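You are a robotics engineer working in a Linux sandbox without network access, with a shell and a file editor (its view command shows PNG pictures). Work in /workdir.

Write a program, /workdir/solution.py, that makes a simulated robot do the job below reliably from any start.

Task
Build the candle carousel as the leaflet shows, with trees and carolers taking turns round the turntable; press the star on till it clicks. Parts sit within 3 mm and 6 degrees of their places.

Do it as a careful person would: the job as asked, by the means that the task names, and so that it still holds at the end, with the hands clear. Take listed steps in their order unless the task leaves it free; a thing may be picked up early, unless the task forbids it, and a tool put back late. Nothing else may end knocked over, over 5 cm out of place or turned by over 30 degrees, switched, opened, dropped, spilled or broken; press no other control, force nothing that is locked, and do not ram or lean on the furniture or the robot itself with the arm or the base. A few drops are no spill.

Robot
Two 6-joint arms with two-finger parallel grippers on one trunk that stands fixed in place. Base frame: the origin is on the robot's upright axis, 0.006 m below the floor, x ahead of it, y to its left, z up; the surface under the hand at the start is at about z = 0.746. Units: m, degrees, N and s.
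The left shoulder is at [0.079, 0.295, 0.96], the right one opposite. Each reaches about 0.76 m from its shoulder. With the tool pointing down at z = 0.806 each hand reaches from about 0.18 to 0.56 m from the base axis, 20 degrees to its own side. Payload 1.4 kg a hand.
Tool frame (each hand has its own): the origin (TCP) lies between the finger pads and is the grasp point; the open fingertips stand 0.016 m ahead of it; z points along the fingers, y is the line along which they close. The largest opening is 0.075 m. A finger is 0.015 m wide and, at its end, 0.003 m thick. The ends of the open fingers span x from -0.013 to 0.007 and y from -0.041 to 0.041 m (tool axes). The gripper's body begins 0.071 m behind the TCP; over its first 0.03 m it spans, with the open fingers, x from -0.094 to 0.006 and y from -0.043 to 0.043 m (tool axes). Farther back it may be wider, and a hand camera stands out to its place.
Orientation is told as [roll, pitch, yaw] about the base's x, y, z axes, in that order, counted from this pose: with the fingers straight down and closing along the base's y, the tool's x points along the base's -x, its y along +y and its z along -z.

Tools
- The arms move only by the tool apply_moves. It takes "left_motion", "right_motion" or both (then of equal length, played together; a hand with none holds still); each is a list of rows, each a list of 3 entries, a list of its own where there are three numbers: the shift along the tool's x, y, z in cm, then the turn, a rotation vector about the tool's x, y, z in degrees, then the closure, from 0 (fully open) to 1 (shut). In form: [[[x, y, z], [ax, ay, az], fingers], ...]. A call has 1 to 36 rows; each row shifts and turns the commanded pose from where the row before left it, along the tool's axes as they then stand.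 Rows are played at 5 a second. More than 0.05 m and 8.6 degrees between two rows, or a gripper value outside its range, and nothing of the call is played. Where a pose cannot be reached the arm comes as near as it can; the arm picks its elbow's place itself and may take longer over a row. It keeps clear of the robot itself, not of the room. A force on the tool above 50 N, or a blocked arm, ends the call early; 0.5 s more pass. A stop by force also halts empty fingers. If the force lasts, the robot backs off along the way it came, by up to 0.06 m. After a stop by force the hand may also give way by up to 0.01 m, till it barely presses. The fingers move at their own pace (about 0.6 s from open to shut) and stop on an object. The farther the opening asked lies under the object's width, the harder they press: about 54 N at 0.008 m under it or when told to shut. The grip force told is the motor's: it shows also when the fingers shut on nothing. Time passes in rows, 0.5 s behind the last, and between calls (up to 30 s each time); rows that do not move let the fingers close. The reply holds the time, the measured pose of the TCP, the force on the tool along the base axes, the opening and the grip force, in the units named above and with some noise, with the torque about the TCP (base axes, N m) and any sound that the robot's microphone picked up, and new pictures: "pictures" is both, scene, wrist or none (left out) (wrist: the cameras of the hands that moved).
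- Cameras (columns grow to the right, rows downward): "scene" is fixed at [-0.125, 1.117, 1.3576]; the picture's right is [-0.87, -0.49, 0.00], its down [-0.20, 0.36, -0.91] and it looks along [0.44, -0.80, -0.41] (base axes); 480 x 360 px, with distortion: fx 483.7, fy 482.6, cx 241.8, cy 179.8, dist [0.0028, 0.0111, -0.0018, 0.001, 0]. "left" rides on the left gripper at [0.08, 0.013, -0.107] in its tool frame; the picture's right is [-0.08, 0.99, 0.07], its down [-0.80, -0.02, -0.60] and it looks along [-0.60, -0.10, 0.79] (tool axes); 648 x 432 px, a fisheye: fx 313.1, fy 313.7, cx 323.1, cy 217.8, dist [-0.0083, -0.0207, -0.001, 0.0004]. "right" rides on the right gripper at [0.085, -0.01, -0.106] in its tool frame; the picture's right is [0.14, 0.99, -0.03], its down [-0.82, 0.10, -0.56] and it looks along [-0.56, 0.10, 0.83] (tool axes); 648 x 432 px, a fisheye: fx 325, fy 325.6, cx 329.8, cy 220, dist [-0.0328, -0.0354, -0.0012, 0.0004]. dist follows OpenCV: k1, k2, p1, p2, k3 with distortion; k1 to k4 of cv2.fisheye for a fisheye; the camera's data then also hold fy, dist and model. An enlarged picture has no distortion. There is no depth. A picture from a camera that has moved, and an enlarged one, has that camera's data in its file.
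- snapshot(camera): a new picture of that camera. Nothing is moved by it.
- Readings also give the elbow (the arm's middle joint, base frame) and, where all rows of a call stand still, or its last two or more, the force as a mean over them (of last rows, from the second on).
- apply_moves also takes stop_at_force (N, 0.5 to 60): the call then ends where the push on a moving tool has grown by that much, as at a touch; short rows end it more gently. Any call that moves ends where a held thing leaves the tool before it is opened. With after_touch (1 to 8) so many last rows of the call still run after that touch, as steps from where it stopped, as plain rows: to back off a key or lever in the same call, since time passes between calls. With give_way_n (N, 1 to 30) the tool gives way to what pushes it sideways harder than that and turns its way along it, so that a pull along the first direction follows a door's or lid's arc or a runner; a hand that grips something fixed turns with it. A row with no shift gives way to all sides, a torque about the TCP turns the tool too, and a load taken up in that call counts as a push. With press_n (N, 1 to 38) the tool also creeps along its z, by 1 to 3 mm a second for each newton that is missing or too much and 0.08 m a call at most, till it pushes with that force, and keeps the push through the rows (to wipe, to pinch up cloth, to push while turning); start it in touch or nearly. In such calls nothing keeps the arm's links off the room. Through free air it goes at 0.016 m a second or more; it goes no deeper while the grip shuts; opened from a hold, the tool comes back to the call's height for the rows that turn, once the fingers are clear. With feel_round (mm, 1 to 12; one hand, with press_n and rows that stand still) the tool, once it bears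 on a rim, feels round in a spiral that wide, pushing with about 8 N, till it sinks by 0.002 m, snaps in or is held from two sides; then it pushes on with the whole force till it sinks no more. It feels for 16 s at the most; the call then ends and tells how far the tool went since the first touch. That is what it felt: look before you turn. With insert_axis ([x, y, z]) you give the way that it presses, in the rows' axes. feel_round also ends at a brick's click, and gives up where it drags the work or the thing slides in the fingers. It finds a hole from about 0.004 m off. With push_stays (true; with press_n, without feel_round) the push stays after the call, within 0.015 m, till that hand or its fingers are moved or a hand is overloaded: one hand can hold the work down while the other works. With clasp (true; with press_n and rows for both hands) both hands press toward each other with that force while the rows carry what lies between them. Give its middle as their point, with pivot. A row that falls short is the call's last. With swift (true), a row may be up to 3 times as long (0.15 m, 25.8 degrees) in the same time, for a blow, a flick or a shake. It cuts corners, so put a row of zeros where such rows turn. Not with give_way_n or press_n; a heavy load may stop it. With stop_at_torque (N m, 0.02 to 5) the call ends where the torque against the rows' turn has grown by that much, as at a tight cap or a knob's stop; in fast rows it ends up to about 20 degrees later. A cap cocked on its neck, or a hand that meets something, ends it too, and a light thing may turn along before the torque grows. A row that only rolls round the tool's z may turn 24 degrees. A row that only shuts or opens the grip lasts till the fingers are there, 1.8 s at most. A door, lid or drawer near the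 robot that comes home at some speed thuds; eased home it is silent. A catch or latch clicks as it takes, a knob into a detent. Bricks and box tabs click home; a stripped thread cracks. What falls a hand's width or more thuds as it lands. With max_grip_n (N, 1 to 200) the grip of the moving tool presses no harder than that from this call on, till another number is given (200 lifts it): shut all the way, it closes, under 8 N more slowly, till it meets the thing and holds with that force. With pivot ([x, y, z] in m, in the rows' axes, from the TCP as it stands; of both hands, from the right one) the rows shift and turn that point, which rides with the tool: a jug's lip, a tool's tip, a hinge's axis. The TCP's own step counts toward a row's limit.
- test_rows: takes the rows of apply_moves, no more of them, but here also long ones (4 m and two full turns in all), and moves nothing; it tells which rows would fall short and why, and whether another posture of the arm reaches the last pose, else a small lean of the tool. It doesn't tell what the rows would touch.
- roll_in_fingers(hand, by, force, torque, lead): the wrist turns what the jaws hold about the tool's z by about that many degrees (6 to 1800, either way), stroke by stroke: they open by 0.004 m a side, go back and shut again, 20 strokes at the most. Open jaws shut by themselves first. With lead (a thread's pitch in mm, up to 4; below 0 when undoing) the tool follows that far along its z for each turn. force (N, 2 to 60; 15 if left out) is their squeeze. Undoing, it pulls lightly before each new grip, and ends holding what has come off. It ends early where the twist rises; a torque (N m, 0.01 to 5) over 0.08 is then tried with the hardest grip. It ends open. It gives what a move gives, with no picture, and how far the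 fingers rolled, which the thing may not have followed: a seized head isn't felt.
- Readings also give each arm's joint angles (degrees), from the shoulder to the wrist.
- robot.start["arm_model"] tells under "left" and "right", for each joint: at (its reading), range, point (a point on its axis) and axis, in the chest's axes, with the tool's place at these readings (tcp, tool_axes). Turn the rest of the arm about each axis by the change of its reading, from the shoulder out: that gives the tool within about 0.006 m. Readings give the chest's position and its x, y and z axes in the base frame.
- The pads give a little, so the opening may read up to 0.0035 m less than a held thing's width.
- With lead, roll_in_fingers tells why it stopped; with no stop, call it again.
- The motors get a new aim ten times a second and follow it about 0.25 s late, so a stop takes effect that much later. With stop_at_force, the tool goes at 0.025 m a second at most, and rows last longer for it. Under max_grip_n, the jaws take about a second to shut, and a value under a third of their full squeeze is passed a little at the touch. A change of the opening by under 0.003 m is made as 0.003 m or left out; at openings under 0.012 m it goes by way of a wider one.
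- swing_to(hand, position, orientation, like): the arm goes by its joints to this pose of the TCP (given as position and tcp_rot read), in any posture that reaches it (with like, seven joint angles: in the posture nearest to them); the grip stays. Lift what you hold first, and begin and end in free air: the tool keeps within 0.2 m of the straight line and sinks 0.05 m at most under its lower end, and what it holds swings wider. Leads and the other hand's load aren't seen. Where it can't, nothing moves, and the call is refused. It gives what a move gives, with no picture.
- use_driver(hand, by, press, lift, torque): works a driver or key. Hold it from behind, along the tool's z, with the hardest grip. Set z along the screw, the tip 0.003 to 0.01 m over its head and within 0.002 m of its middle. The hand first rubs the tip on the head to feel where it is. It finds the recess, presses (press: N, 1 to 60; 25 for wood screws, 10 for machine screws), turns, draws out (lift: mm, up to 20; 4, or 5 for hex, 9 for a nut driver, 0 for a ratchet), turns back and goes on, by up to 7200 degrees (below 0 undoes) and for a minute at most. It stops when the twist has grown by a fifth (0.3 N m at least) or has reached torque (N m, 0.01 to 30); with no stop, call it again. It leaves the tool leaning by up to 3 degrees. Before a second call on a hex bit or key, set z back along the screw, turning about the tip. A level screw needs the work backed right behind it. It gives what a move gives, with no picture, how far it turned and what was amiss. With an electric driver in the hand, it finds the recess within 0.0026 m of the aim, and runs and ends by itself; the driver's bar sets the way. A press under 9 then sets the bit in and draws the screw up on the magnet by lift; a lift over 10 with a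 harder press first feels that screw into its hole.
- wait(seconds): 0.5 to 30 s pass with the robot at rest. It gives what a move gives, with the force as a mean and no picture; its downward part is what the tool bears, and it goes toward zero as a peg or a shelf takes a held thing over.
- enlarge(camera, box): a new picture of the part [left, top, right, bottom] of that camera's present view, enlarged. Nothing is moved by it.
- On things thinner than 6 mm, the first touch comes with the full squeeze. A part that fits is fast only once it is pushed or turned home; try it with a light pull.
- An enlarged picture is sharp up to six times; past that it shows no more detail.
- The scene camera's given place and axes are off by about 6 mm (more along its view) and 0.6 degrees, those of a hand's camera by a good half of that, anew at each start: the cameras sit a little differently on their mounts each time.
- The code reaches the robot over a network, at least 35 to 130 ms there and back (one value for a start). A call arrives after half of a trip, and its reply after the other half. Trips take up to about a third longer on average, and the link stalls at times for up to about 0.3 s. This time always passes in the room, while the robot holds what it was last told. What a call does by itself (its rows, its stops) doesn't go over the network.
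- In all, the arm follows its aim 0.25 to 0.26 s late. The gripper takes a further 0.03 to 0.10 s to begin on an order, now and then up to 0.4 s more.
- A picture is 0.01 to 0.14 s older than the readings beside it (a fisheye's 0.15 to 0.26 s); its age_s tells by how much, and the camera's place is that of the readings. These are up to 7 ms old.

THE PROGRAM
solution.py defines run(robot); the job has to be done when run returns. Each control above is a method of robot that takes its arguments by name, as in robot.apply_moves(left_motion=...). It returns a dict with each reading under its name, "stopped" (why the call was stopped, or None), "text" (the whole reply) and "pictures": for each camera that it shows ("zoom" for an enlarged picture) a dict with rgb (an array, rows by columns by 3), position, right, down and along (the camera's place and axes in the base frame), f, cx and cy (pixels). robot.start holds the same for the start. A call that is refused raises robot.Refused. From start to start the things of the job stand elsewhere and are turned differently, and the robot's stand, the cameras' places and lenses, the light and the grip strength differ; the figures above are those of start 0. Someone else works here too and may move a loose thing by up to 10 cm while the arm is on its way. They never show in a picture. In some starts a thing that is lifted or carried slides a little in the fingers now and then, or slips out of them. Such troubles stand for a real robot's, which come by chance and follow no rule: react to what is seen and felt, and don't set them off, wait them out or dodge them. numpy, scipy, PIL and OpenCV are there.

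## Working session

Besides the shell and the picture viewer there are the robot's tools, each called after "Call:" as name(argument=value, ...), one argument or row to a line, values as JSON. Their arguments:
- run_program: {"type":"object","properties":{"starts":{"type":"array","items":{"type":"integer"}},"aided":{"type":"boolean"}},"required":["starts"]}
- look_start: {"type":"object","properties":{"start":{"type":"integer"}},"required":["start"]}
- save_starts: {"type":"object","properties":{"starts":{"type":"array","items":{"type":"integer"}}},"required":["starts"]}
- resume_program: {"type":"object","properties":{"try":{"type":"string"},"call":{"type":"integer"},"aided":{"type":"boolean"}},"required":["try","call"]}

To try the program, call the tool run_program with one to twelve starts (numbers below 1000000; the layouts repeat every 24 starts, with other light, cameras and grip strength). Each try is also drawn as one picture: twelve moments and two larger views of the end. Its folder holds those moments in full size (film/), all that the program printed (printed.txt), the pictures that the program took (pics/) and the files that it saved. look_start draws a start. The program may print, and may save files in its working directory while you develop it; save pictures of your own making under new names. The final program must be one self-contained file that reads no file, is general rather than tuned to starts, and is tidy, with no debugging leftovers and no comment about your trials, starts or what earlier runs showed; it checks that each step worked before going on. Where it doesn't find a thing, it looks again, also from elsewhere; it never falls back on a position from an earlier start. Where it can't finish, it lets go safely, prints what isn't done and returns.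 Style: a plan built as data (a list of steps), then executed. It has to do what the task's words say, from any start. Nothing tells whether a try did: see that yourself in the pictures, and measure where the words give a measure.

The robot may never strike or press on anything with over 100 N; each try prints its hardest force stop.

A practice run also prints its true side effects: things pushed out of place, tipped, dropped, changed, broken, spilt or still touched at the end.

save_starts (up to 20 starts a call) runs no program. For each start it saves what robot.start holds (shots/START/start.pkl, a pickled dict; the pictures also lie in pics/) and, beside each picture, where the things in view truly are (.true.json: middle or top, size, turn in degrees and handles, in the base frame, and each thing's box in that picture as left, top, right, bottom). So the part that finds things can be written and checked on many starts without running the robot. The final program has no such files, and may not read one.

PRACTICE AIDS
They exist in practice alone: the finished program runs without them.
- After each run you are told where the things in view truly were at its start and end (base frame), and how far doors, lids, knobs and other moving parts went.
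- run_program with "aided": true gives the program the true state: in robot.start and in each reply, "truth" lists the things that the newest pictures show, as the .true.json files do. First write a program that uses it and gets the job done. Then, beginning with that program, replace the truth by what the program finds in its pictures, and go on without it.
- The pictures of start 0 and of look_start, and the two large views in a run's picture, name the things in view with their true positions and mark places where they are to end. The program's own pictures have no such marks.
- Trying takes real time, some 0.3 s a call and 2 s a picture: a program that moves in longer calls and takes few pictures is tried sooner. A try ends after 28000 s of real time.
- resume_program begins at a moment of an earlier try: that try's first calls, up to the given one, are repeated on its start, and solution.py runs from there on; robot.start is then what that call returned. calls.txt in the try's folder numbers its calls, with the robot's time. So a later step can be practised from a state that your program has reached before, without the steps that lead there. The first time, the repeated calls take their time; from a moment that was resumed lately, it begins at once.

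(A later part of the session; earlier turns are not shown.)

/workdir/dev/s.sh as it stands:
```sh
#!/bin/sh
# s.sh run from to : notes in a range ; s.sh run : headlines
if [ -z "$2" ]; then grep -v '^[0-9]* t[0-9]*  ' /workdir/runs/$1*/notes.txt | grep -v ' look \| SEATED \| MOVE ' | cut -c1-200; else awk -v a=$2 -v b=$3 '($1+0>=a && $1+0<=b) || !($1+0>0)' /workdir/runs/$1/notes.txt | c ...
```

```bash
cd /workdir && sed -n 260,296p src/j_handling.py; cat src/k_plan.py; cat src/d_kit.py
```

```text
        if arm.solve(self.tool_for(arm, goal))[1] < -0.05:
            raise NoWay(f"the {arm.held.kind.name} sits too far askew in the fingers")
        arm.glide(self.tool_for(arm, goal), speed)
        first = twist_between(arm.held.world, goal)  # dev
        arm.home_in(self.tool_for(arm, goal), self.key_points(arm.held), tolerance, tries)
        note(" bring", first / UNITS, twist_between(arm.held.world, goal) / UNITS, arm.force)

    def line_up(self, arm, goal):
        """Bring the held part to the pose that goal() gives, and look till it is seen there."""
        for _ in range(4):
            self.bring(arm, goal())
            self.sight_load(arm)
            note(" lined up", twist_between(arm.held.world, goal()) / UNITS)
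            if arm.miss(self.tool_for(arm, goal()), self.key_points(arm.held)) < 1.6 * MM:
                return

    def pass_gate(self, arm, over, gate, stop):
        """Lower the held part through a hole's mouth to the height stop, circling more widely at each try."""
        for radius in (0, 1.5 * MM, 2.5 * MM, 2.5 * MM, 3.5 * MM):
            self.line_up(arm, lambda: over(gate + 5))
            heights = np.r_[np.linspace(gate + 2, gate - 3, 13 if radius else 2), np.linspace(gate - 5, stop, 4)]
            wrist = forward(arm.hand, arm.joints)[3, :3, 3] - arm.held.position
            aside = radius * heading(1.25 * np.arange(len(heights))) + 2.5 * MM * unit(wrist) * [1, 1, 0]
            poses = shifted(np.array([over(height) for height in heights]), aside * (heights > gate - 5)[:, None])
            arm.follow([arm.solve(self.tool_for(arm, poses))[0]], [0.018 if radius else 0.025])
            self.sight_load(arm)
            note(" home", radius / MM, twist_between(arm.held.world, over(max(stop, 0))) / UNITS)
            off = arm.held.position - over(gate)[:3, 3]
            if off[2] < -2.2 * MM - min(norm(off[:2]), 2.5 * MM):
                return
            self.bring(arm, over(gate + 10), tries=0)
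        self.bring(arm, shifted(arm.held.world, 15 * MM * UP), tries=0)
        raise Trouble(f"the {arm.held.kind.name} did not go in")

    def insert(self, move, seat):
        """Carry the held part over its seat, line it up by sight, and lower it till it is home."""
        def over(height):


# ---------------------------------------------------------------- the plan

@dataclass
class Step:
    """A step of the job. Its action leaves out whatever is done already, so the plan can be gone through again.

    Both the action and the check, which tells whether the step's result stands, take the builder and the seats.
    """
    name: str
    action: Callable
    seats: Sequence = ()
    check: Callable = Builder.are_filled


TOP = Seat(STAR, FAN, 33 * UP, (7.8,), 45 * DEG, lean=15 * DEG)
PLAN = [
    Step("free the hands", Builder.empty_hands),
    Step("find the base", Builder.locate_base),
    Step("find the parts", Builder.take_stock),
    Step("set out the base", Builder.set_out_base),
    Step("set the turntable in the bearing", Builder.fill, [Seat(TURNTABLE, BASE, 18.6 * UP, (11.7,), 90 * DEG)]),
    Step("put carolers and trees on the pegs in turns", Builder.fill,
         [Seat(kind, TURNTABLE, peg + 18 * UP, (8,)) for kind, peg in zip((CAROLER, TREE) * 2, PEGS)]),
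    Step("stand the pillars in the sockets", Builder.fill,
         [Seat(PILLAR, BASE, at + 18.2 * UP, (13.2,)) for at in SOCKETS]),
    Step("lay the cross on the pillars", Builder.fill, [Seat(CROSS, BASE, 132.8 * UP, (13.2,), 90 * DEG)]),
    Step("lower the spindle through the cross", Builder.fill, [Seat(SPINDLE, BASE, 36.9 * UP, (119.6, 23.7))]),
    Step("stand the candles in the cups", Builder.fill, [Seat(CANDLE, BASE, at + 18.8 * UP, (12.7,)) for at in CUPS]),
    Step("put the fan on the spindle", Builder.fill, [Seat(FAN, SPINDLE, 140 * UP, (15.8,), 45 * DEG)]),
    Step("put the star on the fan", Builder.fill, [TOP]),
    Step("press the star on till it clicks", Builder.press_star, [TOP], Builder.has_clicked),
    Step("look the carousel over", Builder.approve),
    Step("take the hands clear", Builder.empty_hands),
]
FRUITLESS_ROUNDS = 6


def carry_out(builder, steps):
    """Do the steps in their order till one fails; tells whether all of them worked."""
    for step in steps:
        try:
            step.action(builder, *step.seats)
            if not step.check(builder, *step.seats):
                raise Trouble("it did not work")
        except Exception as mishap:
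            print(f"Could not {step.name}: {mishap}.")
            note("TROUBLE", step.name, ":", mishap, "" if isinstance(mishap, Trouble) else "CRASH " + traceback.format_exc()[-900:])
            checkpoint(builder)
            return False
    return True


def run(robot):
    builder, fruitless, most_seated = Builder(robot), 0, 0
    builder = RESUMED or builder  # dev
    while fruitless < FRUITLESS_ROUNDS:
        if carry_out(builder, PLAN):
            print("The carousel is built.")
            return
        fruitless = 0 if len(builder.seated) > most_seated else fruitless + 1
        most_seated = max(most_seated, len(builder.seated))
    carry_out(builder, PLAN[-1:])
    undone = [step.name for step in PLAN if not step.check(builder, *step.seats)]
    print(f"Not done: {'; '.join(undone) or 'the last look at the carousel'}.")


# ---------------------------------------------------------------- the kit (mm, at its nominal size)

@dataclass
class Mark:
    """A colour that shows at some spots of a part and not at others.

    A spot is x, y and z in the part, a step toward the eye and a step aside.
    """
    colour: str
    inside: np.ndarray
    outside: np.ndarray


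def band(colour, radius, heights, plain=()):
    """A colour all round a turned part at these heights, but not beside it or at the plain heights."""
    beside = [(0, 0, z, 0, side * (radius + 5)) for z in heights for side in (-1, 1)]
    return Mark(colour, np.array([(0, 0, z, 0.9 * radius, side * radius) for z in heights for side in (-0.4, 0.4)]),
                np.array(beside + [(0, 0, z, 0.9 * radius, 0) for z in plain]))


def patch(colour, inside, outside):
    return Mark(colour, *(np.pad(np.reshape(spots, (-1, 3)), ((0, 0), (0, 2))) for spots in (inside, outside)))


@dataclass(frozen=True)
class Hold:
    """A way to grip a part: at some heights on its axis, where it has a width.

    facings: the hand's spins (degrees) that fit, the best one first, where not all do; stand_off: from how far (m)
    the hand comes straight at it; endwise: whether the fingers close along the axis.
    """
    heights: tuple
    width: float
    facings: tuple = ()
    stand_off: float = 75 * MM
    endwise: bool = False


@dataclass(eq=False)
class Kind:
    """A kind of part.

    holds: the first one is the best for putting it in its seat; period: the turn after which it looks the same, if it
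    is not round; fallen: its lean when it has fallen over; contrast: how strongly its edges show; borders: the
    heights at which its paint changes, each with 1 if it is redder above, else -1.
    """
    name: str
    solids: list
    marks: list
    holds: list
    period: float = 0.0
    fallen: float = 90 * DEG
    contrast: float = 0.48
    borders: tuple = ()


def octagon(width):
    return ring_of(8, width / np.cos(22.5 * DEG), 22.5 * DEG)


SOCKETS, CUPS, PEGS = ring_of(4, 68, 45 * DEG), ring_of(4, 85), ring_of(4, 32.1)
BASE = Kind(
    "base",
    [slab(octagon(103.25), 0.4, 14.3), slab(octagon(100), 14.3, 17),
     Turned([(12.83, 17), (12.83, 30.3), (6.77, 30.3), (5.44, 28.8), (5.44, 17, 0)])]
    + [Turned([(11.47, 17), (11.47, 31.4), (7.64, 31.4), (6.29, 29.9), (6.29, 17, 0)], at) for at in SOCKETS]
    + [Turned([(15.9, 17, 0), (15.9, 17.8), (10.39, 17.8), (10.39, 31.5), (8.36, 31.5), (7.48, 30), (7.48, 17, 0)], at)
       for at in CUPS],
    [patch("wood", np.r_[ring_of(4, 35), ring_of(8, 75)] + 17 * UP, ring_of(16, 128)),
     patch("red", np.r_[ring_of(12, 102), ring_of(12, 108, 0.26)] + 8 * UP, ring_of(6, 50) + 17 * UP)],
    [Hold((26, 29), 25.7)], period=90 * DEG, fallen=0)
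TURNTABLE = Kind(
    "turntable",
    [Turned([(0, 0), (3.1, 0), (5, 2.4), (5, 12.5), (47.1, 12.5), (47.1, 16.9), (46.1, 18), (9.53, 18), (9.53, 42),
             (6.73, 42), (4.47, 39.8), (4.47, 18, 0)])]
    + [Turned([(3, 18.05), (3, 24.5), (1.65, 26), (0, 26)], at) for at in PEGS],
    [patch("white", np.r_[ring_of(8, 42), ring_of(4, 28, 45 * DEG)] + 18 * UP, ring_of(12, 57) + 15 * UP),
     patch("wood", [(0, 0, 24), (0, 0, 32), (0, 0, 39)], ring_of(8, 42) + 18 * UP)],
    [Hold((31, 35), 19)], period=90 * DEG, fallen=20 * DEG)
TREE = Kind(
    "tree",
    [Turned([(3.53, 8, 0), (3.53, 1.46), (4.94, 0), (9.46, 0), (9.46, 16), (11.9, 16), (7.15, 29), (10.45, 29),
             (5.22, 42), (7.97, 42), (1.07, 55), (0, 55)])],
    [band("green", 8, (5, 12, 19, 26, 33, 43), (-7, 66))],
    [Hold((18, 22), 23.8), Hold((27.5,), 55, (90,), endwise=True)], fallen=96 * DEG, contrast=0.31)
CAROLER = Kind(
    "caroler",
    [Turned([(3.53, 8, 0), (3.53, 1.46), (4.94, 0), (10.55, 0), (10.55, 12), (10.55, 14.8), (10.55, 23), (5.53, 26.5),
             (7.9, 30, 0), (7.9, 36.1), (8.86, 36.1), (8.86, 38.1), (6.58, 38.1), (6.58, 50), (0, 50)])],
    [band("red", 10.5, (4, 8, 18, 21), (-7, 42)), patch("dark", [(0, 0, 43), (0, 0, 48)], [(0, 0, 64)])],
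    [Hold((15, 19), 21.1), Hold((25,), 50, (90, 75, 105), endwise=True)], contrast=0.35, borders=((12, -1), (14.8, 1)))
PILLAR = Kind(
    "pillar",
    [Turned([(0, 0), (4.2, 0), (5.8, 2), (5.8, 18), (7.5, 18, 0), (8.46, 19.2), (8.46, 23.4), (8.46, 27.1),
             (8.46, 60.5), (8.46, 70), (8.46, 103.4), (8.46, 107.1), (8.46, 113.3), (7.5, 114.5), (4.1, 114.5),
             (4.1, 122, 0), (1.7, 127.7), (0, 127.7)])],
    [band("green", 8.5, (64, 67), (48, 52, 80, 84)), band("wood", 8.5, (32, 41, 50, 80, 90, 99), (65, 65))],
    [Hold((70, 98), 16.9)], contrast=0.34,
    borders=((23.4, 1), (27.1, -1), (60.5, -1), (70, 1), (103.4, 1), (107.1, -1)))
CROSS = Kind(
    "cross",
    [Turned([(14, 0), (14, 23.7), (6.77, 23.7), (4.62, 21.75), (4.62, 0, 0)])]
    + [Turned([(4.85, 0, 0), (11.5, 0), (11.5, 6.6), (4.85, 6.6), (4.85, 0, 0)], at) for at in SOCKETS]
    + [box((8, 60), (-6.37, 6.37), (0, 6.3), spun(angle * DEG)) for angle in range(45, 360, 90)],
    [patch("red", np.concatenate([share * SOCKETS for share in (0.3, 0.6, 0.88, 1.1)]) + 6 * UP,
           np.r_[ring_of(4, 40), ring_of(4, 60), 1.3 * SOCKETS])],
    [Hold((16, 19), 28)], period=90 * DEG, fallen=0)
SPINDLE = Kind(
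    "spindle",
    [Turned([(0, 0), (2.6, 0), (3.9, 1.8, 0), (3.9, 154, 0), (2.6, 155.8), (0, 155.8)])],
    [band("dark", 3.9, np.arange(42, 155, 10), (165, 170, 175))],
    [Hold((132, 142), 7.8)], contrast=0.55)
CANDLE = Kind(
    "candle",
    [Turned([(0, 0), (5.6, 0), (7.05, 2, 0), (7.05, 60.5, 0), (1.3, 68.9), (0, 68.9)])],
    [band("white", 7, (20, 29, 38, 47, 56, 62), (-7, 82))],
    [Hold((44, 54), 14.1)])
FAN = Kind(
    "fan",
    [Turned([(4.5, 14, 0), (4.5, 2.2), (6.7, 0), (13.9, 0), (13.9, 30.3), (12.43, 32), (2.79, 32), (2.79, 39.3),
             (1.48, 40.8), (0, 40.8)])]
    + [slab([(x, side * y) for x, y in ((12, 2.9), (82.9, 16), (87.6, 12.15)) for side in (-1, 1)], -0.85, 0.85,
            spun(angle * DEG) @ pose(9.1 * UP, turn((23.7 * DEG, 0, 0)))) for angle in range(0, 360, 45)],
    [patch("wood", ring_of(6, 40) + 10 * UP, []),
     patch("spokes", np.concatenate([ring_of(40, radius, radius) for radius in (35, 48, 61, 74)]) + 10 * UP, [])],
    [Hold((22, 25), 27.8)], period=45 * DEG, fallen=0)
STAR = Kind(
    "star",
    [Turned([(3.25, 9, 0), (3.25, 1.37), (4.86, 0), (9.13, 0), (9.13, 13.56), (1.5, 13.56, 0), (1.5, 21, 0), (0, 21)])]
    + [slab([(0, 0), (15.9, 0), 7.08 * heading(36 * DEG), 7.08 * heading(-36 * DEG)], -2.77, 2.77,
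            pose(27.4 * UP) @ pitched(-90 * DEG) @ spun(angle * DEG), (0, 4)) for angle in range(0, 360, 72)],
    [band("yellow", 9, (4, 10), (-7,)),
     patch("yellow", [(0, 0, 23), (0, 0, 33), (0, -6, 29), (0, 6, 29)], [(0, 0, 50)])],
    [Hold((30,), 29.5, (0, 15, 30, 150, 165)), Hold((9,), 22, (0, 15, 30, 150, 165)),
     Hold((6, 3), 18.3, (0, 15, 30, 150, 165)), Hold((21.6,), 42.5, (90, 75, 60, 105, 120), endwise=True)],
    period=180 * DEG, fallen=101 * DEG, contrast=0.26)
PINCH = Hold((33,), 5.5, (90,), 42 * MM)
RACK = Kind(
    "rack",
    [box((-111, 111), (-114.5, 114.5), (0, 6)), box((78, 106), (-110, 110), (6, 18.5)),
     box((18, 46), (-110, 110), (6, 18)), box((-98, -70), (44, 72), (6, 35.5))],
    [patch("wood", np.c_[tuple(grid((-98, -35, 35, 98), (-100, -35, 35, 100), (6,)))],
           np.concatenate([ring_of(4, 125 / np.cos(angle), angle) for angle in (-0.65, -0.25, 0.25, 0.65)]))],
    [], fallen=0, contrast=0.4)
KIT = {FAN: 1, CROSS: 1, TURNTABLE: 1, PILLAR: 4, CANDLE: 4, SPINDLE: 1, TREE: 2, CAROLER: 2, STAR: 1}
BASE_WEIGHT = 4.0
```

```bash
cd /workdir && cat src/i_bench.py
```

```text
# ---------------------------------------------------------------- getting to know the bench

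ROUND_THE_BASE = [box((125, 900), (-900, 900), (0, 170), spun(angle)) for angle in np.arange(4) * 90 * DEG]
FAN_SWEEP = [Turned([(0, 2), (90, 2), (90, 16.5), (0, 16.5)])]
LEAFLET = [Block([(x, y, z) for y in (-340, 340) for x, z in ((135, 0), (600, 0), (190, 300), (600, 300))])]


class Bench:
    """The arms and all that is known about the things on the table."""

    def __init__(self, robot):
        self.arms = [Arm(robot, hand) for hand in HANDS]
        self.calibrated, self.table, self.scale, self.zone = False, TABLE_HEIGHT, 1.0, pose()
        self.base = Body(BASE, BASE.solids, local=pose((0.48, 0, self.table)))
        self.things, self.lost, self.seated, self.boards = [], [], {}, np.zeros((0, 3))
        self.keep_out = [Body(None, [box((0, 1000), (-800, 800), (700, 915))])]

    def other(self, arm):
        return self.arms[arm is self.arms[0]]

    def built(self):
        """The base and what has been put on it."""
        return [thing for thing in self.things if self.base in thing.chain()]

    def loose(self):
        return [thing for thing in self.things if thing.parent is None and thing.kind in KIT]

    def space(self, arm, without=(), alone=False, also=()):
        bodies = [thing for thing in self.things if thing not in without and thing is not arm.held] + list(also)
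        bodies += [Body(None, FAN_SWEEP, self.scale, fan.world) for fan in bodies if fan.kind is FAN and fan.parent]
        return Space(arm, self.table, bodies + self.keep_out + [SHELF] + ([] if alone else [self.other(arm).bulk()]))

    def picture(self, arm, points=None):
        picture, other = arm.picture(points), self.other(arm)
        picture.screens += [other.bulk(), gripper(other.tool, other.opening)]
        return picture

    def spots(self, spacing):
        """Places on the table where parts may be."""
        x, y = grid(np.arange(-0.3, 0.12, spacing), np.arange(-0.55, 0.55, spacing))
        return place(self.zone, np.c_[x, y, 0 * x])

    def travel(self, arm, goal):
        if arm.held is None and arm.opening > arm.asked_opening + 4 * MM:
            arm.set_fingers(arm.asked_opening)
        stations, narrow = self.space(arm).route(goal, max(arm.opening, arm.asked_opening), arm.load())
        arm.drift = np.zeros(6)
        arm.follow(stations, np.where(narrow, 0.09, 0.22 if arm.held is None else 0.16))

    def travel_with_priority(self, arm, goals):
        """Go to the first of these postures; the other arm makes way for all of them. Tells whether it had to."""
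        other = self.other(arm)
        if Space(arm, 0, [other.bulk()]).gaps(*arm.balls(goals, WIDEST, load=arm.load())).min() > 25 * MM:
            with suppress(NoWay):
                self.travel(arm, goals[0])
                return False
        rests = other.rests()
        gaps = Space(other, 0, arm.sweep(goals)).gaps(*other.balls(rests, WIDEST), 2 * WIDE_BERTH)
        self.travel(other, rests[gaps.round(3).argmax()])
        self.travel(arm, goals[0])
        return True

    def stand_by(self, arm, opening=WIDEST):
        if travel_time(arm.rests(), arm.joints).min() > 0.1:
            self.travel(arm, arm.rests()[0])
        if arm.held is None and arm.asked_opening != opening:
            arm.set_fingers(opening)

    def take_view(self, arm, target, distances, rate, also=(), choices=25):
        """Take an arm to the view of a target that is rated best."""
        joints = self.space(arm, also=also).viewpoints(target, distances, choices)
        merits = np.array([rate(arm.outlook(Frame(tool)), posture)
                           for posture, tool in zip(joints, tool_pose(arm.hand, joints))])
        for k in peaks(joints, merits - 0.15 * travel_time(joints, arm.joints), 0.3, 6):
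            with suppress(NoWay):
                self.travel(arm, joints[k])
                return arm.set_fingers(WIDEST) if arm.asked_opening < WIDEST else None
        raise NoWay(f"the {arm.hand} arm has no place to look from")

    def view_from_elsewhere(self, arm, target, earlier):
        """Take the arm to a view of the target in a posture that differs from the earlier ones."""
        def rate(outlook, posture):
            way = outlook.camera.position - target
            novelty = min([2.2] + [travel_time(posture, before) for before in earlier])
            return novelty + 4 * outlook.shows(around, [blocker]).mean() + 5 * min(unit(way)[2], 0.7) - 4 * norm(way)

        blocker, around = self.other(arm).bulk(), target + np.r_[ring_of(6, 0.07), [0 * UP]]
        self.take_view(arm, target, np.arange(0.2, 0.5, 0.04), rate)

    def find_mount(self, arm):
        """Find where the camera sits by the look of the fingers."""
        picture = arm.picture(place(arm.tool.world, np.array([(0, -45, 35), (0, 45, 35), (6, 0, -50)]) * MM))
        fingers = Body(None, picture.screens[0].solids[:4], parent=arm.tool)
        picture.screens = []
        fit = Fit([picture], [fingers], {picture.camera: leeway(picture.camera, 3.5 * MM, 0.3 * DEG)})
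        fit.seek(picture, [fingers], 9 * MM).settle(4 * MM, 3 * MM, 2 * MM, 1 * MM, 0.5 * MM)
        if fit.support(fingers) > 0.3:
            arm.mount = picture.camera.local
        return fit.support(fingers)

    def sight_base(self, arm, reach):
        """The base's pose in the camera's frame, as if of nominal size, or None."""
        base = Body(BASE, BASE.solids, self.scale, self.base.world)
        picture = arm.picture(base.point(ring_of(8, 125) + 15 * UP))
        fit = Fit([picture], [base], {base: leeway(base, 10 * MM, 3 * DEG)}, [self.other(arm).bulk()])
        fit.seek(picture, [base], reach).settle(6 * MM, 4 * MM, 3 * MM, 2 * MM, MM, MM)
        if fit.support(base) > 0.45:
            seen = inverse(picture.camera.world) @ base.world
            return arm, arm.motors - arm.play_taken, pose(seen[:3, 3] / self.scale, seen[:3, :3])
        return None

    def calibrate(self, sightings, mounts):
        """Find the joints' errors, the kit's size and the base's place that explain the sightings."""
        def adopt(values):
            for arm, mount, own in zip(self.arms, mounts, values[5:].reshape(2, -1)):
                arm.errors = USUAL_ERRORS + own[:8] * ERROR_SPREAD
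                arm.mount = nudged(pose(), own[8:] * np.repeat([0.6 * MM, 0.35 * DEG], 3)) @ mount
            self.scale = self.base.scale = 1 + 0.05 * values[4]
            self.table = TABLE_HEIGHT + 0.012 * values[2]
            self.base.world = pose((*values[:2], self.table)) @ spun(10 * values[3])

        def misfit(values):
            adopt(values)
            twists = []
            for arm, motors, seen in sightings:
                camera = tool_pose(arm.hand, motors + arm.slack(motors)) @ arm.mount
                base = camera @ pose(seen[:3, 3] * self.scale, seen[:3, :3])
                twists += [(base[:3, 3] - self.base.position) / MM, base[:2, 2] / (0.25 * DEG),
                           [wrap(yaw_of(base) - 10 * values[3], BASE.period) / (0.25 * DEG)]]
            return np.concatenate(twists + [values])

        guess = np.r_[self.base.position[:2], 0, yaw_of(self.base.world) / 10, np.zeros(29)]
        result = least_squares(misfit, guess, method="lm", max_nfev=4 * 34)
        adopt(result.x)
        for arm in self.arms:
            arm.refresh()
        return result.fun

    def get_bearings(self):
        """Find the base, and learn from views of it where the hands and their cameras truly are."""
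        for arm in self.arms:
            self.stand_by(arm, 0.03)
        for arm in self.arms:
            self.find_mount(arm)
        mounts, sightings = [arm.mount for arm in self.arms], []
        for arm in self.arms[::-1]:
            self.stand_by(self.other(arm))
            postures, count = [], 0
            while count < 5:
                if len(postures) > 10:
                    raise Trouble("the base was not found")
                if postures:
                    aside = np.array([0.03, 0.13 * (-1) ** len(postures), 0]) * (count < 3)
                    self.view_from_elsewhere(arm, self.base.position + aside, postures)
                postures.append(arm.joints)
                if not count and spot_base(arm.picture(), self.base) < FAINTLY_SEEN:
                    continue
                sighting = self.sight_base(arm, 30 * MM)
                if sighting:
                    count += 1
                    sightings.append(sighting)
                    self.calibrate(sightings, mounts)
                if count > 2:
                    self.zone = pose(self.base.position) @ spun(wrap(yaw_of(self.base.world), BASE.period))
                    self.keep_out = [Body(None, solids, local=self.zone) for solids in (LEAFLET, ROUND_THE_BASE)]
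                    self.things = [self.base]
        self.base.world, self.calibrated = self.zone, True

    def sees_base(self, arm):
        """Fit the base, flat on the table, to an enlarged picture; tells whether that bears it out."""
        base = self.base
        base.world = pose((*base.position[:2], self.table)) @ spun(yaw_of(base.world))
        picture = self.picture(arm, base.point(octagon(110)))
        loose = {base: leeway(base, (8 * MM, 8 * MM, 0), (0, 0, 3 * DEG)), arm.tool: leeway(arm.tool, MM, 0.3 * DEG)}
        fit = Fit([picture], [base], loose, self.things).seek(picture, [base], 15 * MM)
        fit.settle(6 * MM, 4 * MM, 3 * MM, 2 * MM, MM)
        note("base again", fit.support(base), base.position / MM)
        return fit.support(base) > 0.55 and picture.covers(base.hull()).mean() > 0.6

    def find_base_again(self):
        """Find the base anew, where it was or else anywhere on the table; what is on it goes with it."""
        base, known, postures = self.base, self.base.world, []
        for arm in self.arms * 2:
            self.stand_by(self.other(arm))
            self.view_from_elsewhere(arm, base.position, postures)
            postures.append(arm.joints)
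            if self.sees_base(arm):
                return
            if spot_base(self.picture(arm), base, self.built()) >= FAINTLY_SEEN:
                base.world = turned_like(base.world, known, BASE.period)
                if self.sees_base(arm):
                    return
            base.world = known
        raise Trouble("the base was not found")

    def look_over(self, points, pictures, part=None):
        """Add the picture that adds most to what the earlier ones show of these points; gives the arm that took it."""
        def quality(picture):
            ways = picture.camera.position - points
            steepness = ramp(unit(ways)[:, 2], 0.3, 0.6) * (1 - 0.5 * ramp(unit(ways)[:, 2], 0.9, 1))
            seen = picture.shows(points, blockers) * (0.4 + 0.6 * picture.covers(points, 30))
            return seen * ramp(norm(ways), 0.6, 0.25) * steepness, unit(ways)

        def rate(outlook, _):
            worth, ways = quality(outlook)
            for before, old_ways in earlier:
                worth = worth * (1 - before * ramp(norm(ways - old_ways), 0.7, 0))
            return 8 * np.average(worth, weights=need * near)

        blockers = [thing for thing in self.things if thing.kind is not RACK and thing is not part]
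        earlier = [quality(picture) for picture in pictures]
        need = np.prod([np.ones(len(points))] + [1 - 0.7 * worth for worth, _ in earlier], 0)
        close = np.exp(-(cdist(points, points) / 0.2) ** 2)
        near = close[np.argmax(close @ need)]
        target = np.average(points, 0, need * near)
        for arm in sorted(self.arms, key=lambda each: norm(SHOULDER[each.hand] - target)):
            if self.other(arm).bulk().distance(target + 0.15 * UP[None], np.ones(1)) < 0.15:
                self.stand_by(self.other(arm))
            with suppress(NoWay):
                self.take_view(arm, target, (0.25, 0.3, 0.35, 0.42), rate, choices=np.inf)
                pictures.append(self.picture(arm))
                return arm
        raise NoWay("there is no place to look from")

    def look_closer(self, part, pictures):
        return self.look_over(place(part.world, part.skeleton()[:8]) + 8 * MM * UP, pictures, part)

    def fit_closely(self, arm, part, reach):
        """Fit a part to an enlarged picture, from several headings if need be; gives the share of its edges seen."""
        close = self.picture(arm, (part.hull()[:, None] + ring_of(4, reach / 2)).reshape(-1, 3))
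        upright = lean_of(part.world) < 8 * DEG and part.kind not in (TURNTABLE, CROSS, FAN)
        angles = np.array([0.7, 0.7, 5 * bool(part.kind.period)] if upright else [7, 7, 7]) * DEG
        shifts, start, middle, trials = reach * np.array([0.4, 0.4, 0.27]), part.world, part.middle, []
        for yaw in (0, -14, 14, -28, 28) if lies(start) or part.kind is STAR else (0,):
            part.world = pose(middle) @ spun(yaw * DEG) @ pose(-middle) @ start
            fit = Fit([close], [part], {part: leeway(part, shifts, angles, middle)}, self.things)
            fit.seek(close, [part], reach).settle(3 * MM, 2.5 * MM, 2 * MM, 1.5 * MM, MM, 0.7 * MM)
            support = sum(t.support() @ rarity(t.normals) * ramp(len(t.points), 0, 50) for t in fit.traces)
            trials.append((support, part.world))
            if support > 0.7:
                break
        support, part.world = max(trials, key=lambda trial: trial[0])
        note("  close", part.kind.name, twist_between(start, part.world) / UNITS, [t[0] for t in trials])
        return support

    def stands_scrutiny(self, part, pictures, leniency):
        """Look closely at a part that the pictures show faintly; tells whether an enlarged picture bears it out."""
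        arm = self.look_closer(part, pictures)
        merit, middle = Sighting(pictures, part, self.things).merit, part.middle
        support = self.fit_closely(arm, part, 18 * MM)
        part.world = shifted(part.world, (middle - part.middle) / 2)
        note(" " * bool(support + 0.3 * merit > 0.47 + 0.75 * part.kind.contrast) + "scrutiny", part.kind.name, part.middle / MM, lean_of(part.world) / DEG, "merit", merit, support, "spare", support + 0.3 * merit - 0.47 - 0.75 * part.kind.contrast)
        may_be_an_edge = lies(part.world) and merit < 0.2 and part.kind is not STAR
        return not may_be_an_edge and support + 0.3 * merit > 0.47 + 0.75 * part.kind.contrast - leniency

    def missing(self):
        kinds = [thing.kind for thing in self.things]
        return [kind for kind, count in KIT.items() for _ in range(count - kinds.count(kind))]

    def still_lost(self):
        """The parts, as they were last known, that have not been found again."""
        return [part for part in self.lost
                if part.kind in self.missing() and not any(overlap(part, other) for other in self.loose())]

    def survey(self):
        """Pictures of all places where parts may be, and points that stand for these places."""
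        x, y, z = grid(np.arange(-0.24, 0.07, 0.06), np.arange(-0.45, 0.46, 0.06), (0.02, 0.09))
        pictures, points = [], place(self.zone, np.c_[x, y, z])
        open_to_view = points[:, 0] > SHELF.hull()[:, 0].max() - 0.02
        for side in [y > 0.1] * 5 + [np.abs(y) < 0.1] * 2 * bool(self.lost) + [y < -0.1] * 3:
            self.look_over(points[side & open_to_view], pictures)
        return pictures, points[open_to_view]

    def take_stock(self):
        """Look the table over, again and again, for the parts that are not built in."""
        def likely(places, effort):
            """At every other try, just the places near where missing parts were last known to be."""
            if not self.lost or effort % 2 == 0:
                return places
            apart = cdist(places[:, :2], [part.middle[:2] for part in self.lost]).min(1)
            return places[apart < apart.min() + 0.09 + 0.02 * effort]

        self.lost = self.still_lost() + self.loose()
        self.keep_out += self.lost
        self.things = [thing for thing in self.things if thing not in self.lost]
        pictures, points = self.survey()
        spots, phantoms = self.spots(3 * MM), []
        radii = norm(self.base.own(spots))
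        spots[:, 2] += np.select([(radii < 0.047) & bool(self.seated), radii < 0.1], [36 * self.scale, 17], 4) * MM
        for effort in range(6):
            for _ in range(2 * bool(effort)):
                self.look_over(likely(points, effort), pictures)
            if not any(thing.kind is RACK for thing in self.things):
                self.things += find_rack(pictures, self.spots(3 * MM), self.scale)
            sightings = find_parts(pictures, self.missing(), self.things, self.lost, likely(spots, effort), self.scale,
                                   phantoms, effort)
            self.things += [sighting.body for sighting in sightings]
            note("stock", len(pictures), [(s.body.kind.name, round(s.merit, 2)) for s in sightings if not s.is_beyond_doubt()], [k.name for k in self.missing()])
            for part in (sighting.body for sighting in sightings if not sighting.is_beyond_doubt()):
                self.things.remove(part)
                (self.things if self.stands_scrutiny(part, pictures, 0.03 * effort) else phantoms).append(part)
            self.lost = self.still_lost()
            if not self.missing():
                break
        self.keep_out[1:] = self.lost
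        spots = self.spots(8 * MM)
        amount, seen = np.sum([picture.sample("warm", spots) for picture in pictures], 0)
        self.boards = spots[(amount > 0.75 * seen) & (norm(spots - self.base.position) > 0.125)]

    def find_nearby(self, part, picture):
        """Find a loose part in a picture, near where it was taken to be."""
        steps, others = np.arange(-36, 37, 3) * MM, [thing for thing in self.things if thing is not part]
        spots = np.c_[tuple(grid(part.middle[0] + steps, part.middle[1] + steps, [part.hull()[:, 2].min()]))]
        sightings = find_parts([picture], [part.kind], others, [], spots, self.scale)
        note("NEARBY", part.kind.name, [(s.merit, twist_between(part.world, s.body.world) / UNITS) for s in sightings])
        if not sightings or sightings[0].merit < 2 * BARELY_SEEN:
            raise Trouble(f"the {part.kind.name} is not where it was")
        part.world = sightings[0].body.world

    def look_at(self, arm, part):
        """Learn from close by where the hand is among the things, and just how a part lies."""
        whole = self.picture(arm)
        near = [thing for thing in self.things if norm(thing.middle - part.middle) < 0.25
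                and share_in_sight(whole, thing, self.things) > 0.2]
        if part not in near:
            raise Trouble(f"the {part.kind.name} is out of sight")
        loose = {thing: leeway(thing, 1.5 * MM, 0) for thing in near if thing.parent is None and thing.kind is not RACK}
        fit = Fit([whole], near, {arm.tool: leeway(arm.tool, 4 * MM, 0.6 * DEG), **loose}, self.things)
        before = arm.tool.world  # dev
        fit.seek(whole, near, 14 * MM).settle(4 * MM, 3 * MM, 2 * MM, 1.5 * MM)
        note("  near", twist_between(before, arm.tool.world) / UNITS, [(t.kind.name[:3], fit.support(t), paint_score([whole], t.kind.marks, t.world[None], t.scale)[0]) for t in near if share_in_sight(whole, t, self.things) > 0.7 and (fit.support(t) < t.kind.contrast or paint_score([whole], t.kind.marks, t.world[None], t.scale)[0] < .15)])
        arm.trust_tool()
        for thing in [thing for thing in near if thing in self.loose() and fit.misses(thing)]:
            self.find_nearby(thing, whole)
        before, least = part.world, 0.3 + 0.4 * part.kind.contrast
        if self.fit_closely(arm, part, 7 * MM) < least:
            part.world = before
            if part in self.loose():
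                self.find_nearby(part, whole)
            if self.fit_closely(arm, part, 12 * MM) < least:
                part.world = before
                raise Trouble(f"the {part.kind.name} is not where it was")
```

```bash
cd /workdir && sh dev/s.sh 035_start123 280 430 200 | head -150
```

```text
282 t430   build 2 0.79 ([0.1 -0.2 -0.1 -0.1 -0.0 0.0] [-0.3 0.3 -0.2 -0.0 -0.1 -0.1])
282 t430   load (0.68) [-0.1 0.0 -0.1 -0.0 -0.0 0.0]
282 t430  home 0.00 [0.0 0.0 0.2 -0.0 0.0 -0.0]
286 t434   build 2 0.78 ([-0.7 0.7 -0.2 0.1 0.1 0.0] [0.4 -0.2 0.2 0.0 0.1 0.1])
286 t434 SEATED pillar [-0.0 -0.0 -0.1 0.1 -0.2 0.0] (0.78 0.72) at [48.1 48.1 18.1]
286 t434 MOVE pillar [-48.1 48.1 18.2] left 0.74 tilt 16.00 (70 98)
288 t438   near [1.9 -1.8 0.1 0.4 0.5 0.1] ()
289 t438   close pillar [-0.6 -0.7 1.4 -0.8 -0.0 0.0] (0.89)
290 t440  approach [-0.8 -0.3 0.1 -0.1 -0.0 -0.0] [-0.8 -0.3 0.1 -0.1 -0.0 -0.0] open 38.90
291 t442  approach [-0.1 -0.1 0.7 -0.0 -0.0 -0.0] [-0.1 -0.1 0.7 -0.0 -0.0 -0.0] open 38.90
292 t443  approach [0.3 0.0 0.4 0.0 0.1 0.0] [0.3 0.0 0.4 0.0 0.1 0.0] open 38.90
293 t445  closed 15.00 of 16.41 [0.1 -0.0 0.1 -0.0 0.0 -0.0] [-0.8 0.3 0.5]
296 t448   build 1 0.77 ([0.0 0.0 0.0 0.0 0.0 0.0] [0.4 -2.0 -1.6 0.2 -0.4 0.1])
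299 t453   build 2 0.78 ([-0.6 2.0 -3.2 -0.0 -0.1 0.2] [-0.0 0.3 -0.1 -0.0 -0.0 -0.0])
299 t453   load (0.45 0.40 0.43 0.46 0.14 0.27 0.11 0.08) [-2.6 -0.7 -5.0 0.3 0.4 -0.1]
300 t456  bring [0.2 -0.1 0.7 -0.1 -0.1 0.0] [0.2 -0.1 0.7 -0.1 -0.1 0.0] [0.5 -0.6 1.0]
302 t456   build 2 0.78 ([-0.0 -0.6 0.1 0.0 -0.1 -0.1] [0.2 -0.1 -0.1 0.0 0.0 0.0])
302 t456   load (0.49 0.45 0.44 0.36 0.18 0.20 0.12 0.39) [-0.5 0.1 4.4 -0.2 -4.1 0.1]
302 t456  lined up [-1.3 1.5 4.6 2.4 3.3 0.2]
303 t459  bring [0.4 -0.3 0.2 -0.0 -0.0 -0.0] [0.4 -0.3 0.2 -0.0 -0.0 -0.0] [-2.4 2.7 -1.2]
305 t459   build 2 0.78 ([-0.1 -0.6 -0.1 0.1 -0.3 -0.1] [-0.1 -0.0 0.0 -0.0 -0.0 -0.0])
305 t459   load (0.45 0.40 0.40 0.42 0.13 0.40 0.11 0.07) [-0.1 0.1 -0.6 -0.1 -0.6 0.0]
305 t459  lined up [0.0 0.1 -0.4 0.2 0.7 0.0]
308 t463   build 2 0.78 ([0.5 0.3 0.5 0.0 0.2 0.2] [0.0 -0.5 -0.2 0.1 -0.0 0.0])
308 t463   load (0.52 0.47 0.34 0.46 0.05 0.34 0.13 0.26) [-0.1 0.1 0.7 -0.0 0.4 0.0]
308 t463  home 0.00 [-1.3 0.6 -3.6 -0.2 -0.4 -0.2]
312 t468   build 2 0.78 ([-1.6 0.2 -0.2 -0.1 0.1 -0.1] [-0.2 -0.2 0.1 0.0 0.0 -0.0])
312 t468 SEATED pillar [-0.3 0.4 0.4 3.2 3.4 0.0] (0.33 0.68) at [-48.3 48.6 18.6]
312 t468 MOVE cross [0.0 0.0 132.8] right 1.72 tilt 24.00 (16 19)
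314 t472   near [1.8 0.9 -3.5 -0.0 0.4 -0.2] ()
315 t472   close cross [0.3 0.6 -0.1 0.1 -0.8 -0.1] (0.91)
316 t475  approach [-0.7 -0.5 -0.1 0.0 0.2 0.2] [-0.7 -0.5 -0.1 0.0 0.2 0.2] open 49.60
317 t476  approach [0.0 -0.2 0.7 0.1 0.1 0.3] [0.0 -0.2 0.7 0.1 0.1 0.3] open 49.60
318 t478  approach [-0.3 0.0 0.1 -0.1 -0.0 -0.1] [-0.3 0.0 0.1 -0.1 -0.0 -0.1] open 49.60
319 t479  closed 25.80 of 27.18 [0.1 0.0 -0.0 -0.0 0.0 0.0] [-0.3 0.2 0.6]
323 t487   build 1 0.76 ([0.1 0.2 -1.9 0.0 0.1 0.0] [0.0 0.0 0.0 0.0 0.0 0.0])
326 t493   build 2 0.75 ([0.3 -0.0 0.2 0.0 0.0 -0.0] [-0.8 0.4 -1.6 -0.3 -0.2 0.3])
326 t493   load (0.80) [0.5 0.1 0.3 0.2 0.1 0.3]
328 t497  bring [-0.8 0.7 -1.6 0.3 0.1 -0.0] [0.2 -0.5 -0.5 0.0 0.1 -0.1] [1.1 0.2 -0.8]
330 t497   build 2 0.77 ([-0.1 -0.1 -0.2 -0.0 -0.0 -0.0] [0.3 -0.7 -0.4 0.1 0.1 0.1])
330 t497   load (0.80) [-0.1 0.0 0.1 0.1 -0.1 0.0]
330 t497  lined up [-0.1 0.1 0.0 0.1 -0.0 -0.2]
333 t500   build 2 0.75 ([-0.1 -0.1 0.1 0.0 -0.0 0.0] [0.5 -0.0 0.8 0.3 0.1 -0.3])
333 t500   load (0.77) [1.3 -0.1 0.5 1.0 5.0 -2.1]
333 t500  home 0.00 [-1.5 -5.6 -7.4 -6.7 -1.5 -1.9]
337 t505   build 2 0.71 ([-0.1 0.3 -0.1 -0.1 -0.0 0.0] [-1.3 0.4 -0.1 -0.4 -0.0 0.2])
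337 t505 SEATED cross [1.9 1.8 0.8 1.0 -1.8 2.3] (0.21 0.06) at [2.1 1.7 133.6]
337 t505 SECOND LOOK
342 t514   build 2 0.74 ([0.2 -0.1 -0.1 0.0 0.0 -0.0] [-0.9 -1.0 -0.6 -0.2 -0.2 -0.1])
342 t514 SEATED cross [4.6 -0.6 6.9 0.0 7.0 2.5] (0.14 0.75) at [4.7 -1.1 139.9]
342 t514 SECOND LOOK
346 t519   build 2 0.73 ([-0.0 -0.1 0.0 0.0 0.0 0.0] [-1.4 -1.0 -1.1 0.1 -0.4 0.3])
346 t519 SEATED cross [5.5 -1.4 6.7 -1.3 3.6 10.7] (0.14 0.20) at [5.5 -2.0 139.8]
346 t519 TROUBLE lay the cross on the pillars : the cross does not sit in its place 
350 t529 base again 0.74 [390.8 -30.4 738.9]
354 t532   build 2 0.74 ([-0.4 1.5 -1.1 0.0 -0.1 0.0] [-0.6 -0.7 0.3 -0.1 -0.1 0.0])
354 t532 INSPECT ((turntable 0.75 False) (caroler 0.66 False) (tree 0.47 False) (tree 0.58 False) (caroler 0.72 False) (pillar 0.58 False) (pillar 0.76 False) (pillar 0.69 False) (pillar 0.69 False))
374 t578 stock 10 () ()
374 t578 BASE [390.8 -30.4 738.9] [0.0 0.0 0.0]
374 t578 MOVE cross [0.0 0.0 132.8] right 0.94 tilt 32.00 (16 19)
376 t583   near [-0.7 0.6 -0.8 -0.0 -0.4 0.3] ()
377 t583   close cross [-1.3 0.4 0.9 0.9 2.1 0.0] (0.78)
379 t587  approach [1.0 1.5 1.2 0.4 -0.2 -0.0] [-0.0 -0.8 0.2 -0.0 0.3 -0.2] open 49.60
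381 t590  approach [0.2 1.5 0.9 0.3 -0.2 -0.1] [0.1 0.3 -0.7 0.0 -0.0 0.0] open 49.60
383 t592  approach [0.9 1.2 1.4 0.3 -0.2 0.1] [-0.0 0.1 -0.3 0.0 0.0 0.0] open 49.60
384 t593  closed 26.00 of 27.18 [2.7 1.6 1.6 0.2 -0.7 -0.1] [-0.4 0.7 1.6]
387 t598   build 1 0.80 ([-2.4 0.6 -3.4 -0.0 -0.4 -0.0] [0.0 0.0 0.0 0.0 0.0 0.0])
390 t601   build 2 0.76 ([0.0 0.2 0.1 -0.0 0.0 0.0] [0.3 0.9 -1.1 -0.0 -0.2 -0.0])
390 t601   load (0.78) [-4.2 0.1 1.8 0.2 -0.2 0.8]
392 t604  bring [0.8 0.8 1.4 0.2 -0.2 0.0] [-0.3 -0.4 -1.7 0.1 -0.1 0.0] [-0.9 0.1 -0.4]
394 t604   build 2 0.76 ([-0.1 -0.0 -0.3 -0.0 -0.0 0.0] [-0.5 0.8 -0.6 -0.0 0.1 0.1])
394 t604   load (0.81) [-0.0 0.0 0.0 0.0 0.0 -0.0]
394 t604  lined up [0.1 -1.2 -1.1 0.1 -0.2 -0.1]
397 t608   build 2 0.76 ([-0.1 0.0 -0.0 -0.0 -0.0 0.0] [0.6 -0.2 0.2 -0.0 0.0 0.2])
397 t608   load (0.77) [-0.0 0.1 0.1 -0.0 -0.0 -0.0]
397 t608  home 0.00 [-1.1 -0.5 -0.5 -0.3 0.3 -0.3]
401 t612   build 2 0.77 ([0.2 0.1 0.0 -0.0 0.0 -0.0] [-0.9 -1.0 0.0 0.0 0.0 -0.1])
401 t612 SEATED cross [-1.5 0.4 0.4 0.1 -0.3 -1.2] (0.78 0.71) at [-1.6 0.5 133.2]
401 t612 MOVE spindle [0.0 0.0 36.9] left 2.16 tilt 32.00 (132 142)
404 t619   near [0.0 -0.3 -3.2 -0.3 0.1 0.1] ()
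405 t619   close spindle [-0.9 0.2 0.5 -0.2 0.7 -0.0] (0.92)
406 t622  approach [0.0 -0.4 0.8 -0.2 -0.2 -0.0] [0.0 -0.4 0.8 -0.2 -0.2 -0.0] open 30.70
407 t623  approach [-0.7 0.1 1.0 -0.1 -0.1 -0.0] [-0.7 0.1 1.0 -0.1 -0.1 -0.0] open 30.70
409 t626  approach [-0.9 -0.8 0.5 -0.1 -0.2 -0.1] [0.1 -0.0 0.1 0.0 0.2 0.1] open 30.70
410 t627  closed 6.30 of 7.57 [-0.0 0.3 -0.5 0.0 0.2 0.1] [-0.5 -0.2 -0.3]
414 t632   build 1 0.82 ([0.0 0.0 0.0 0.0 0.0 0.0] [-1.7 0.2 -0.8 0.1 -0.5 0.1])
417 t638   build 2 0.80 ([-2.9 1.5 -2.3 -0.3 -0.2 -0.1] [0.6 0.0 -0.2 0.0 0.1 0.0])
417 t638   load (0.92) [0.6 -0.3 -0.7 -0.0 -0.3 0.0]
418 t640  bring [0.3 -0.4 -0.1 -0.0 -0.0 -0.0] [0.3 -0.4 -0.1 -0.0 -0.0 -0.0] [-0.5 0.0 -0.3]
420 t640   build 2 0.80 ([-0.6 -0.8 0.0 0.0 -0.0 -0.3] [-0.2 0.0 -0.1 -0.0 -0.1 -0.0])
420 t640   load (0.91) [-0.2 -0.1 -0.1 0.0 -0.1 -0.0]
420 t640  lined up [0.8 0.4 -0.3 0.0 0.1 0.3]
423 t643   build 2 0.80 ([1.0 -0.0 -0.2 -0.0 0.1 0.1] [-0.1 -0.0 0.0 -0.0 -0.0 0.0])
423 t643   load (0.88) [-0.1 -0.1 0.1 0.0 -0.1 -0.0]
423 t643  home 0.00 [0.0 -0.5 -0.0 0.0 -0.0 -0.1]
425 t648  bring [0.8 -0.7 -0.4 0.1 -0.1 0.0] [0.5 -0.4 0.3 -0.2 -0.0 0.0] [0.2 0.6 -0.8]
427 t648   build 2 0.79 ([2.0 -0.8 -0.4 0.1 -0.1 0.0] [-0.3 -0.3 0.1 0.0 -0.0 0.0])
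427 t648   load (0.83) [0.1 -0.1 0.1 0.0 -0.0 -0.0]
427 t648  lined up [-1.6 0.1 0.9 -0.3 0.1 0.0]
429 t651  bring [-0.0 1.3 0.7 0.0 -0.1 0.1] [-0.2 0.5 1.5 -0.1 -0.1 0.2] [1.0 -0.5 -0.5]
```

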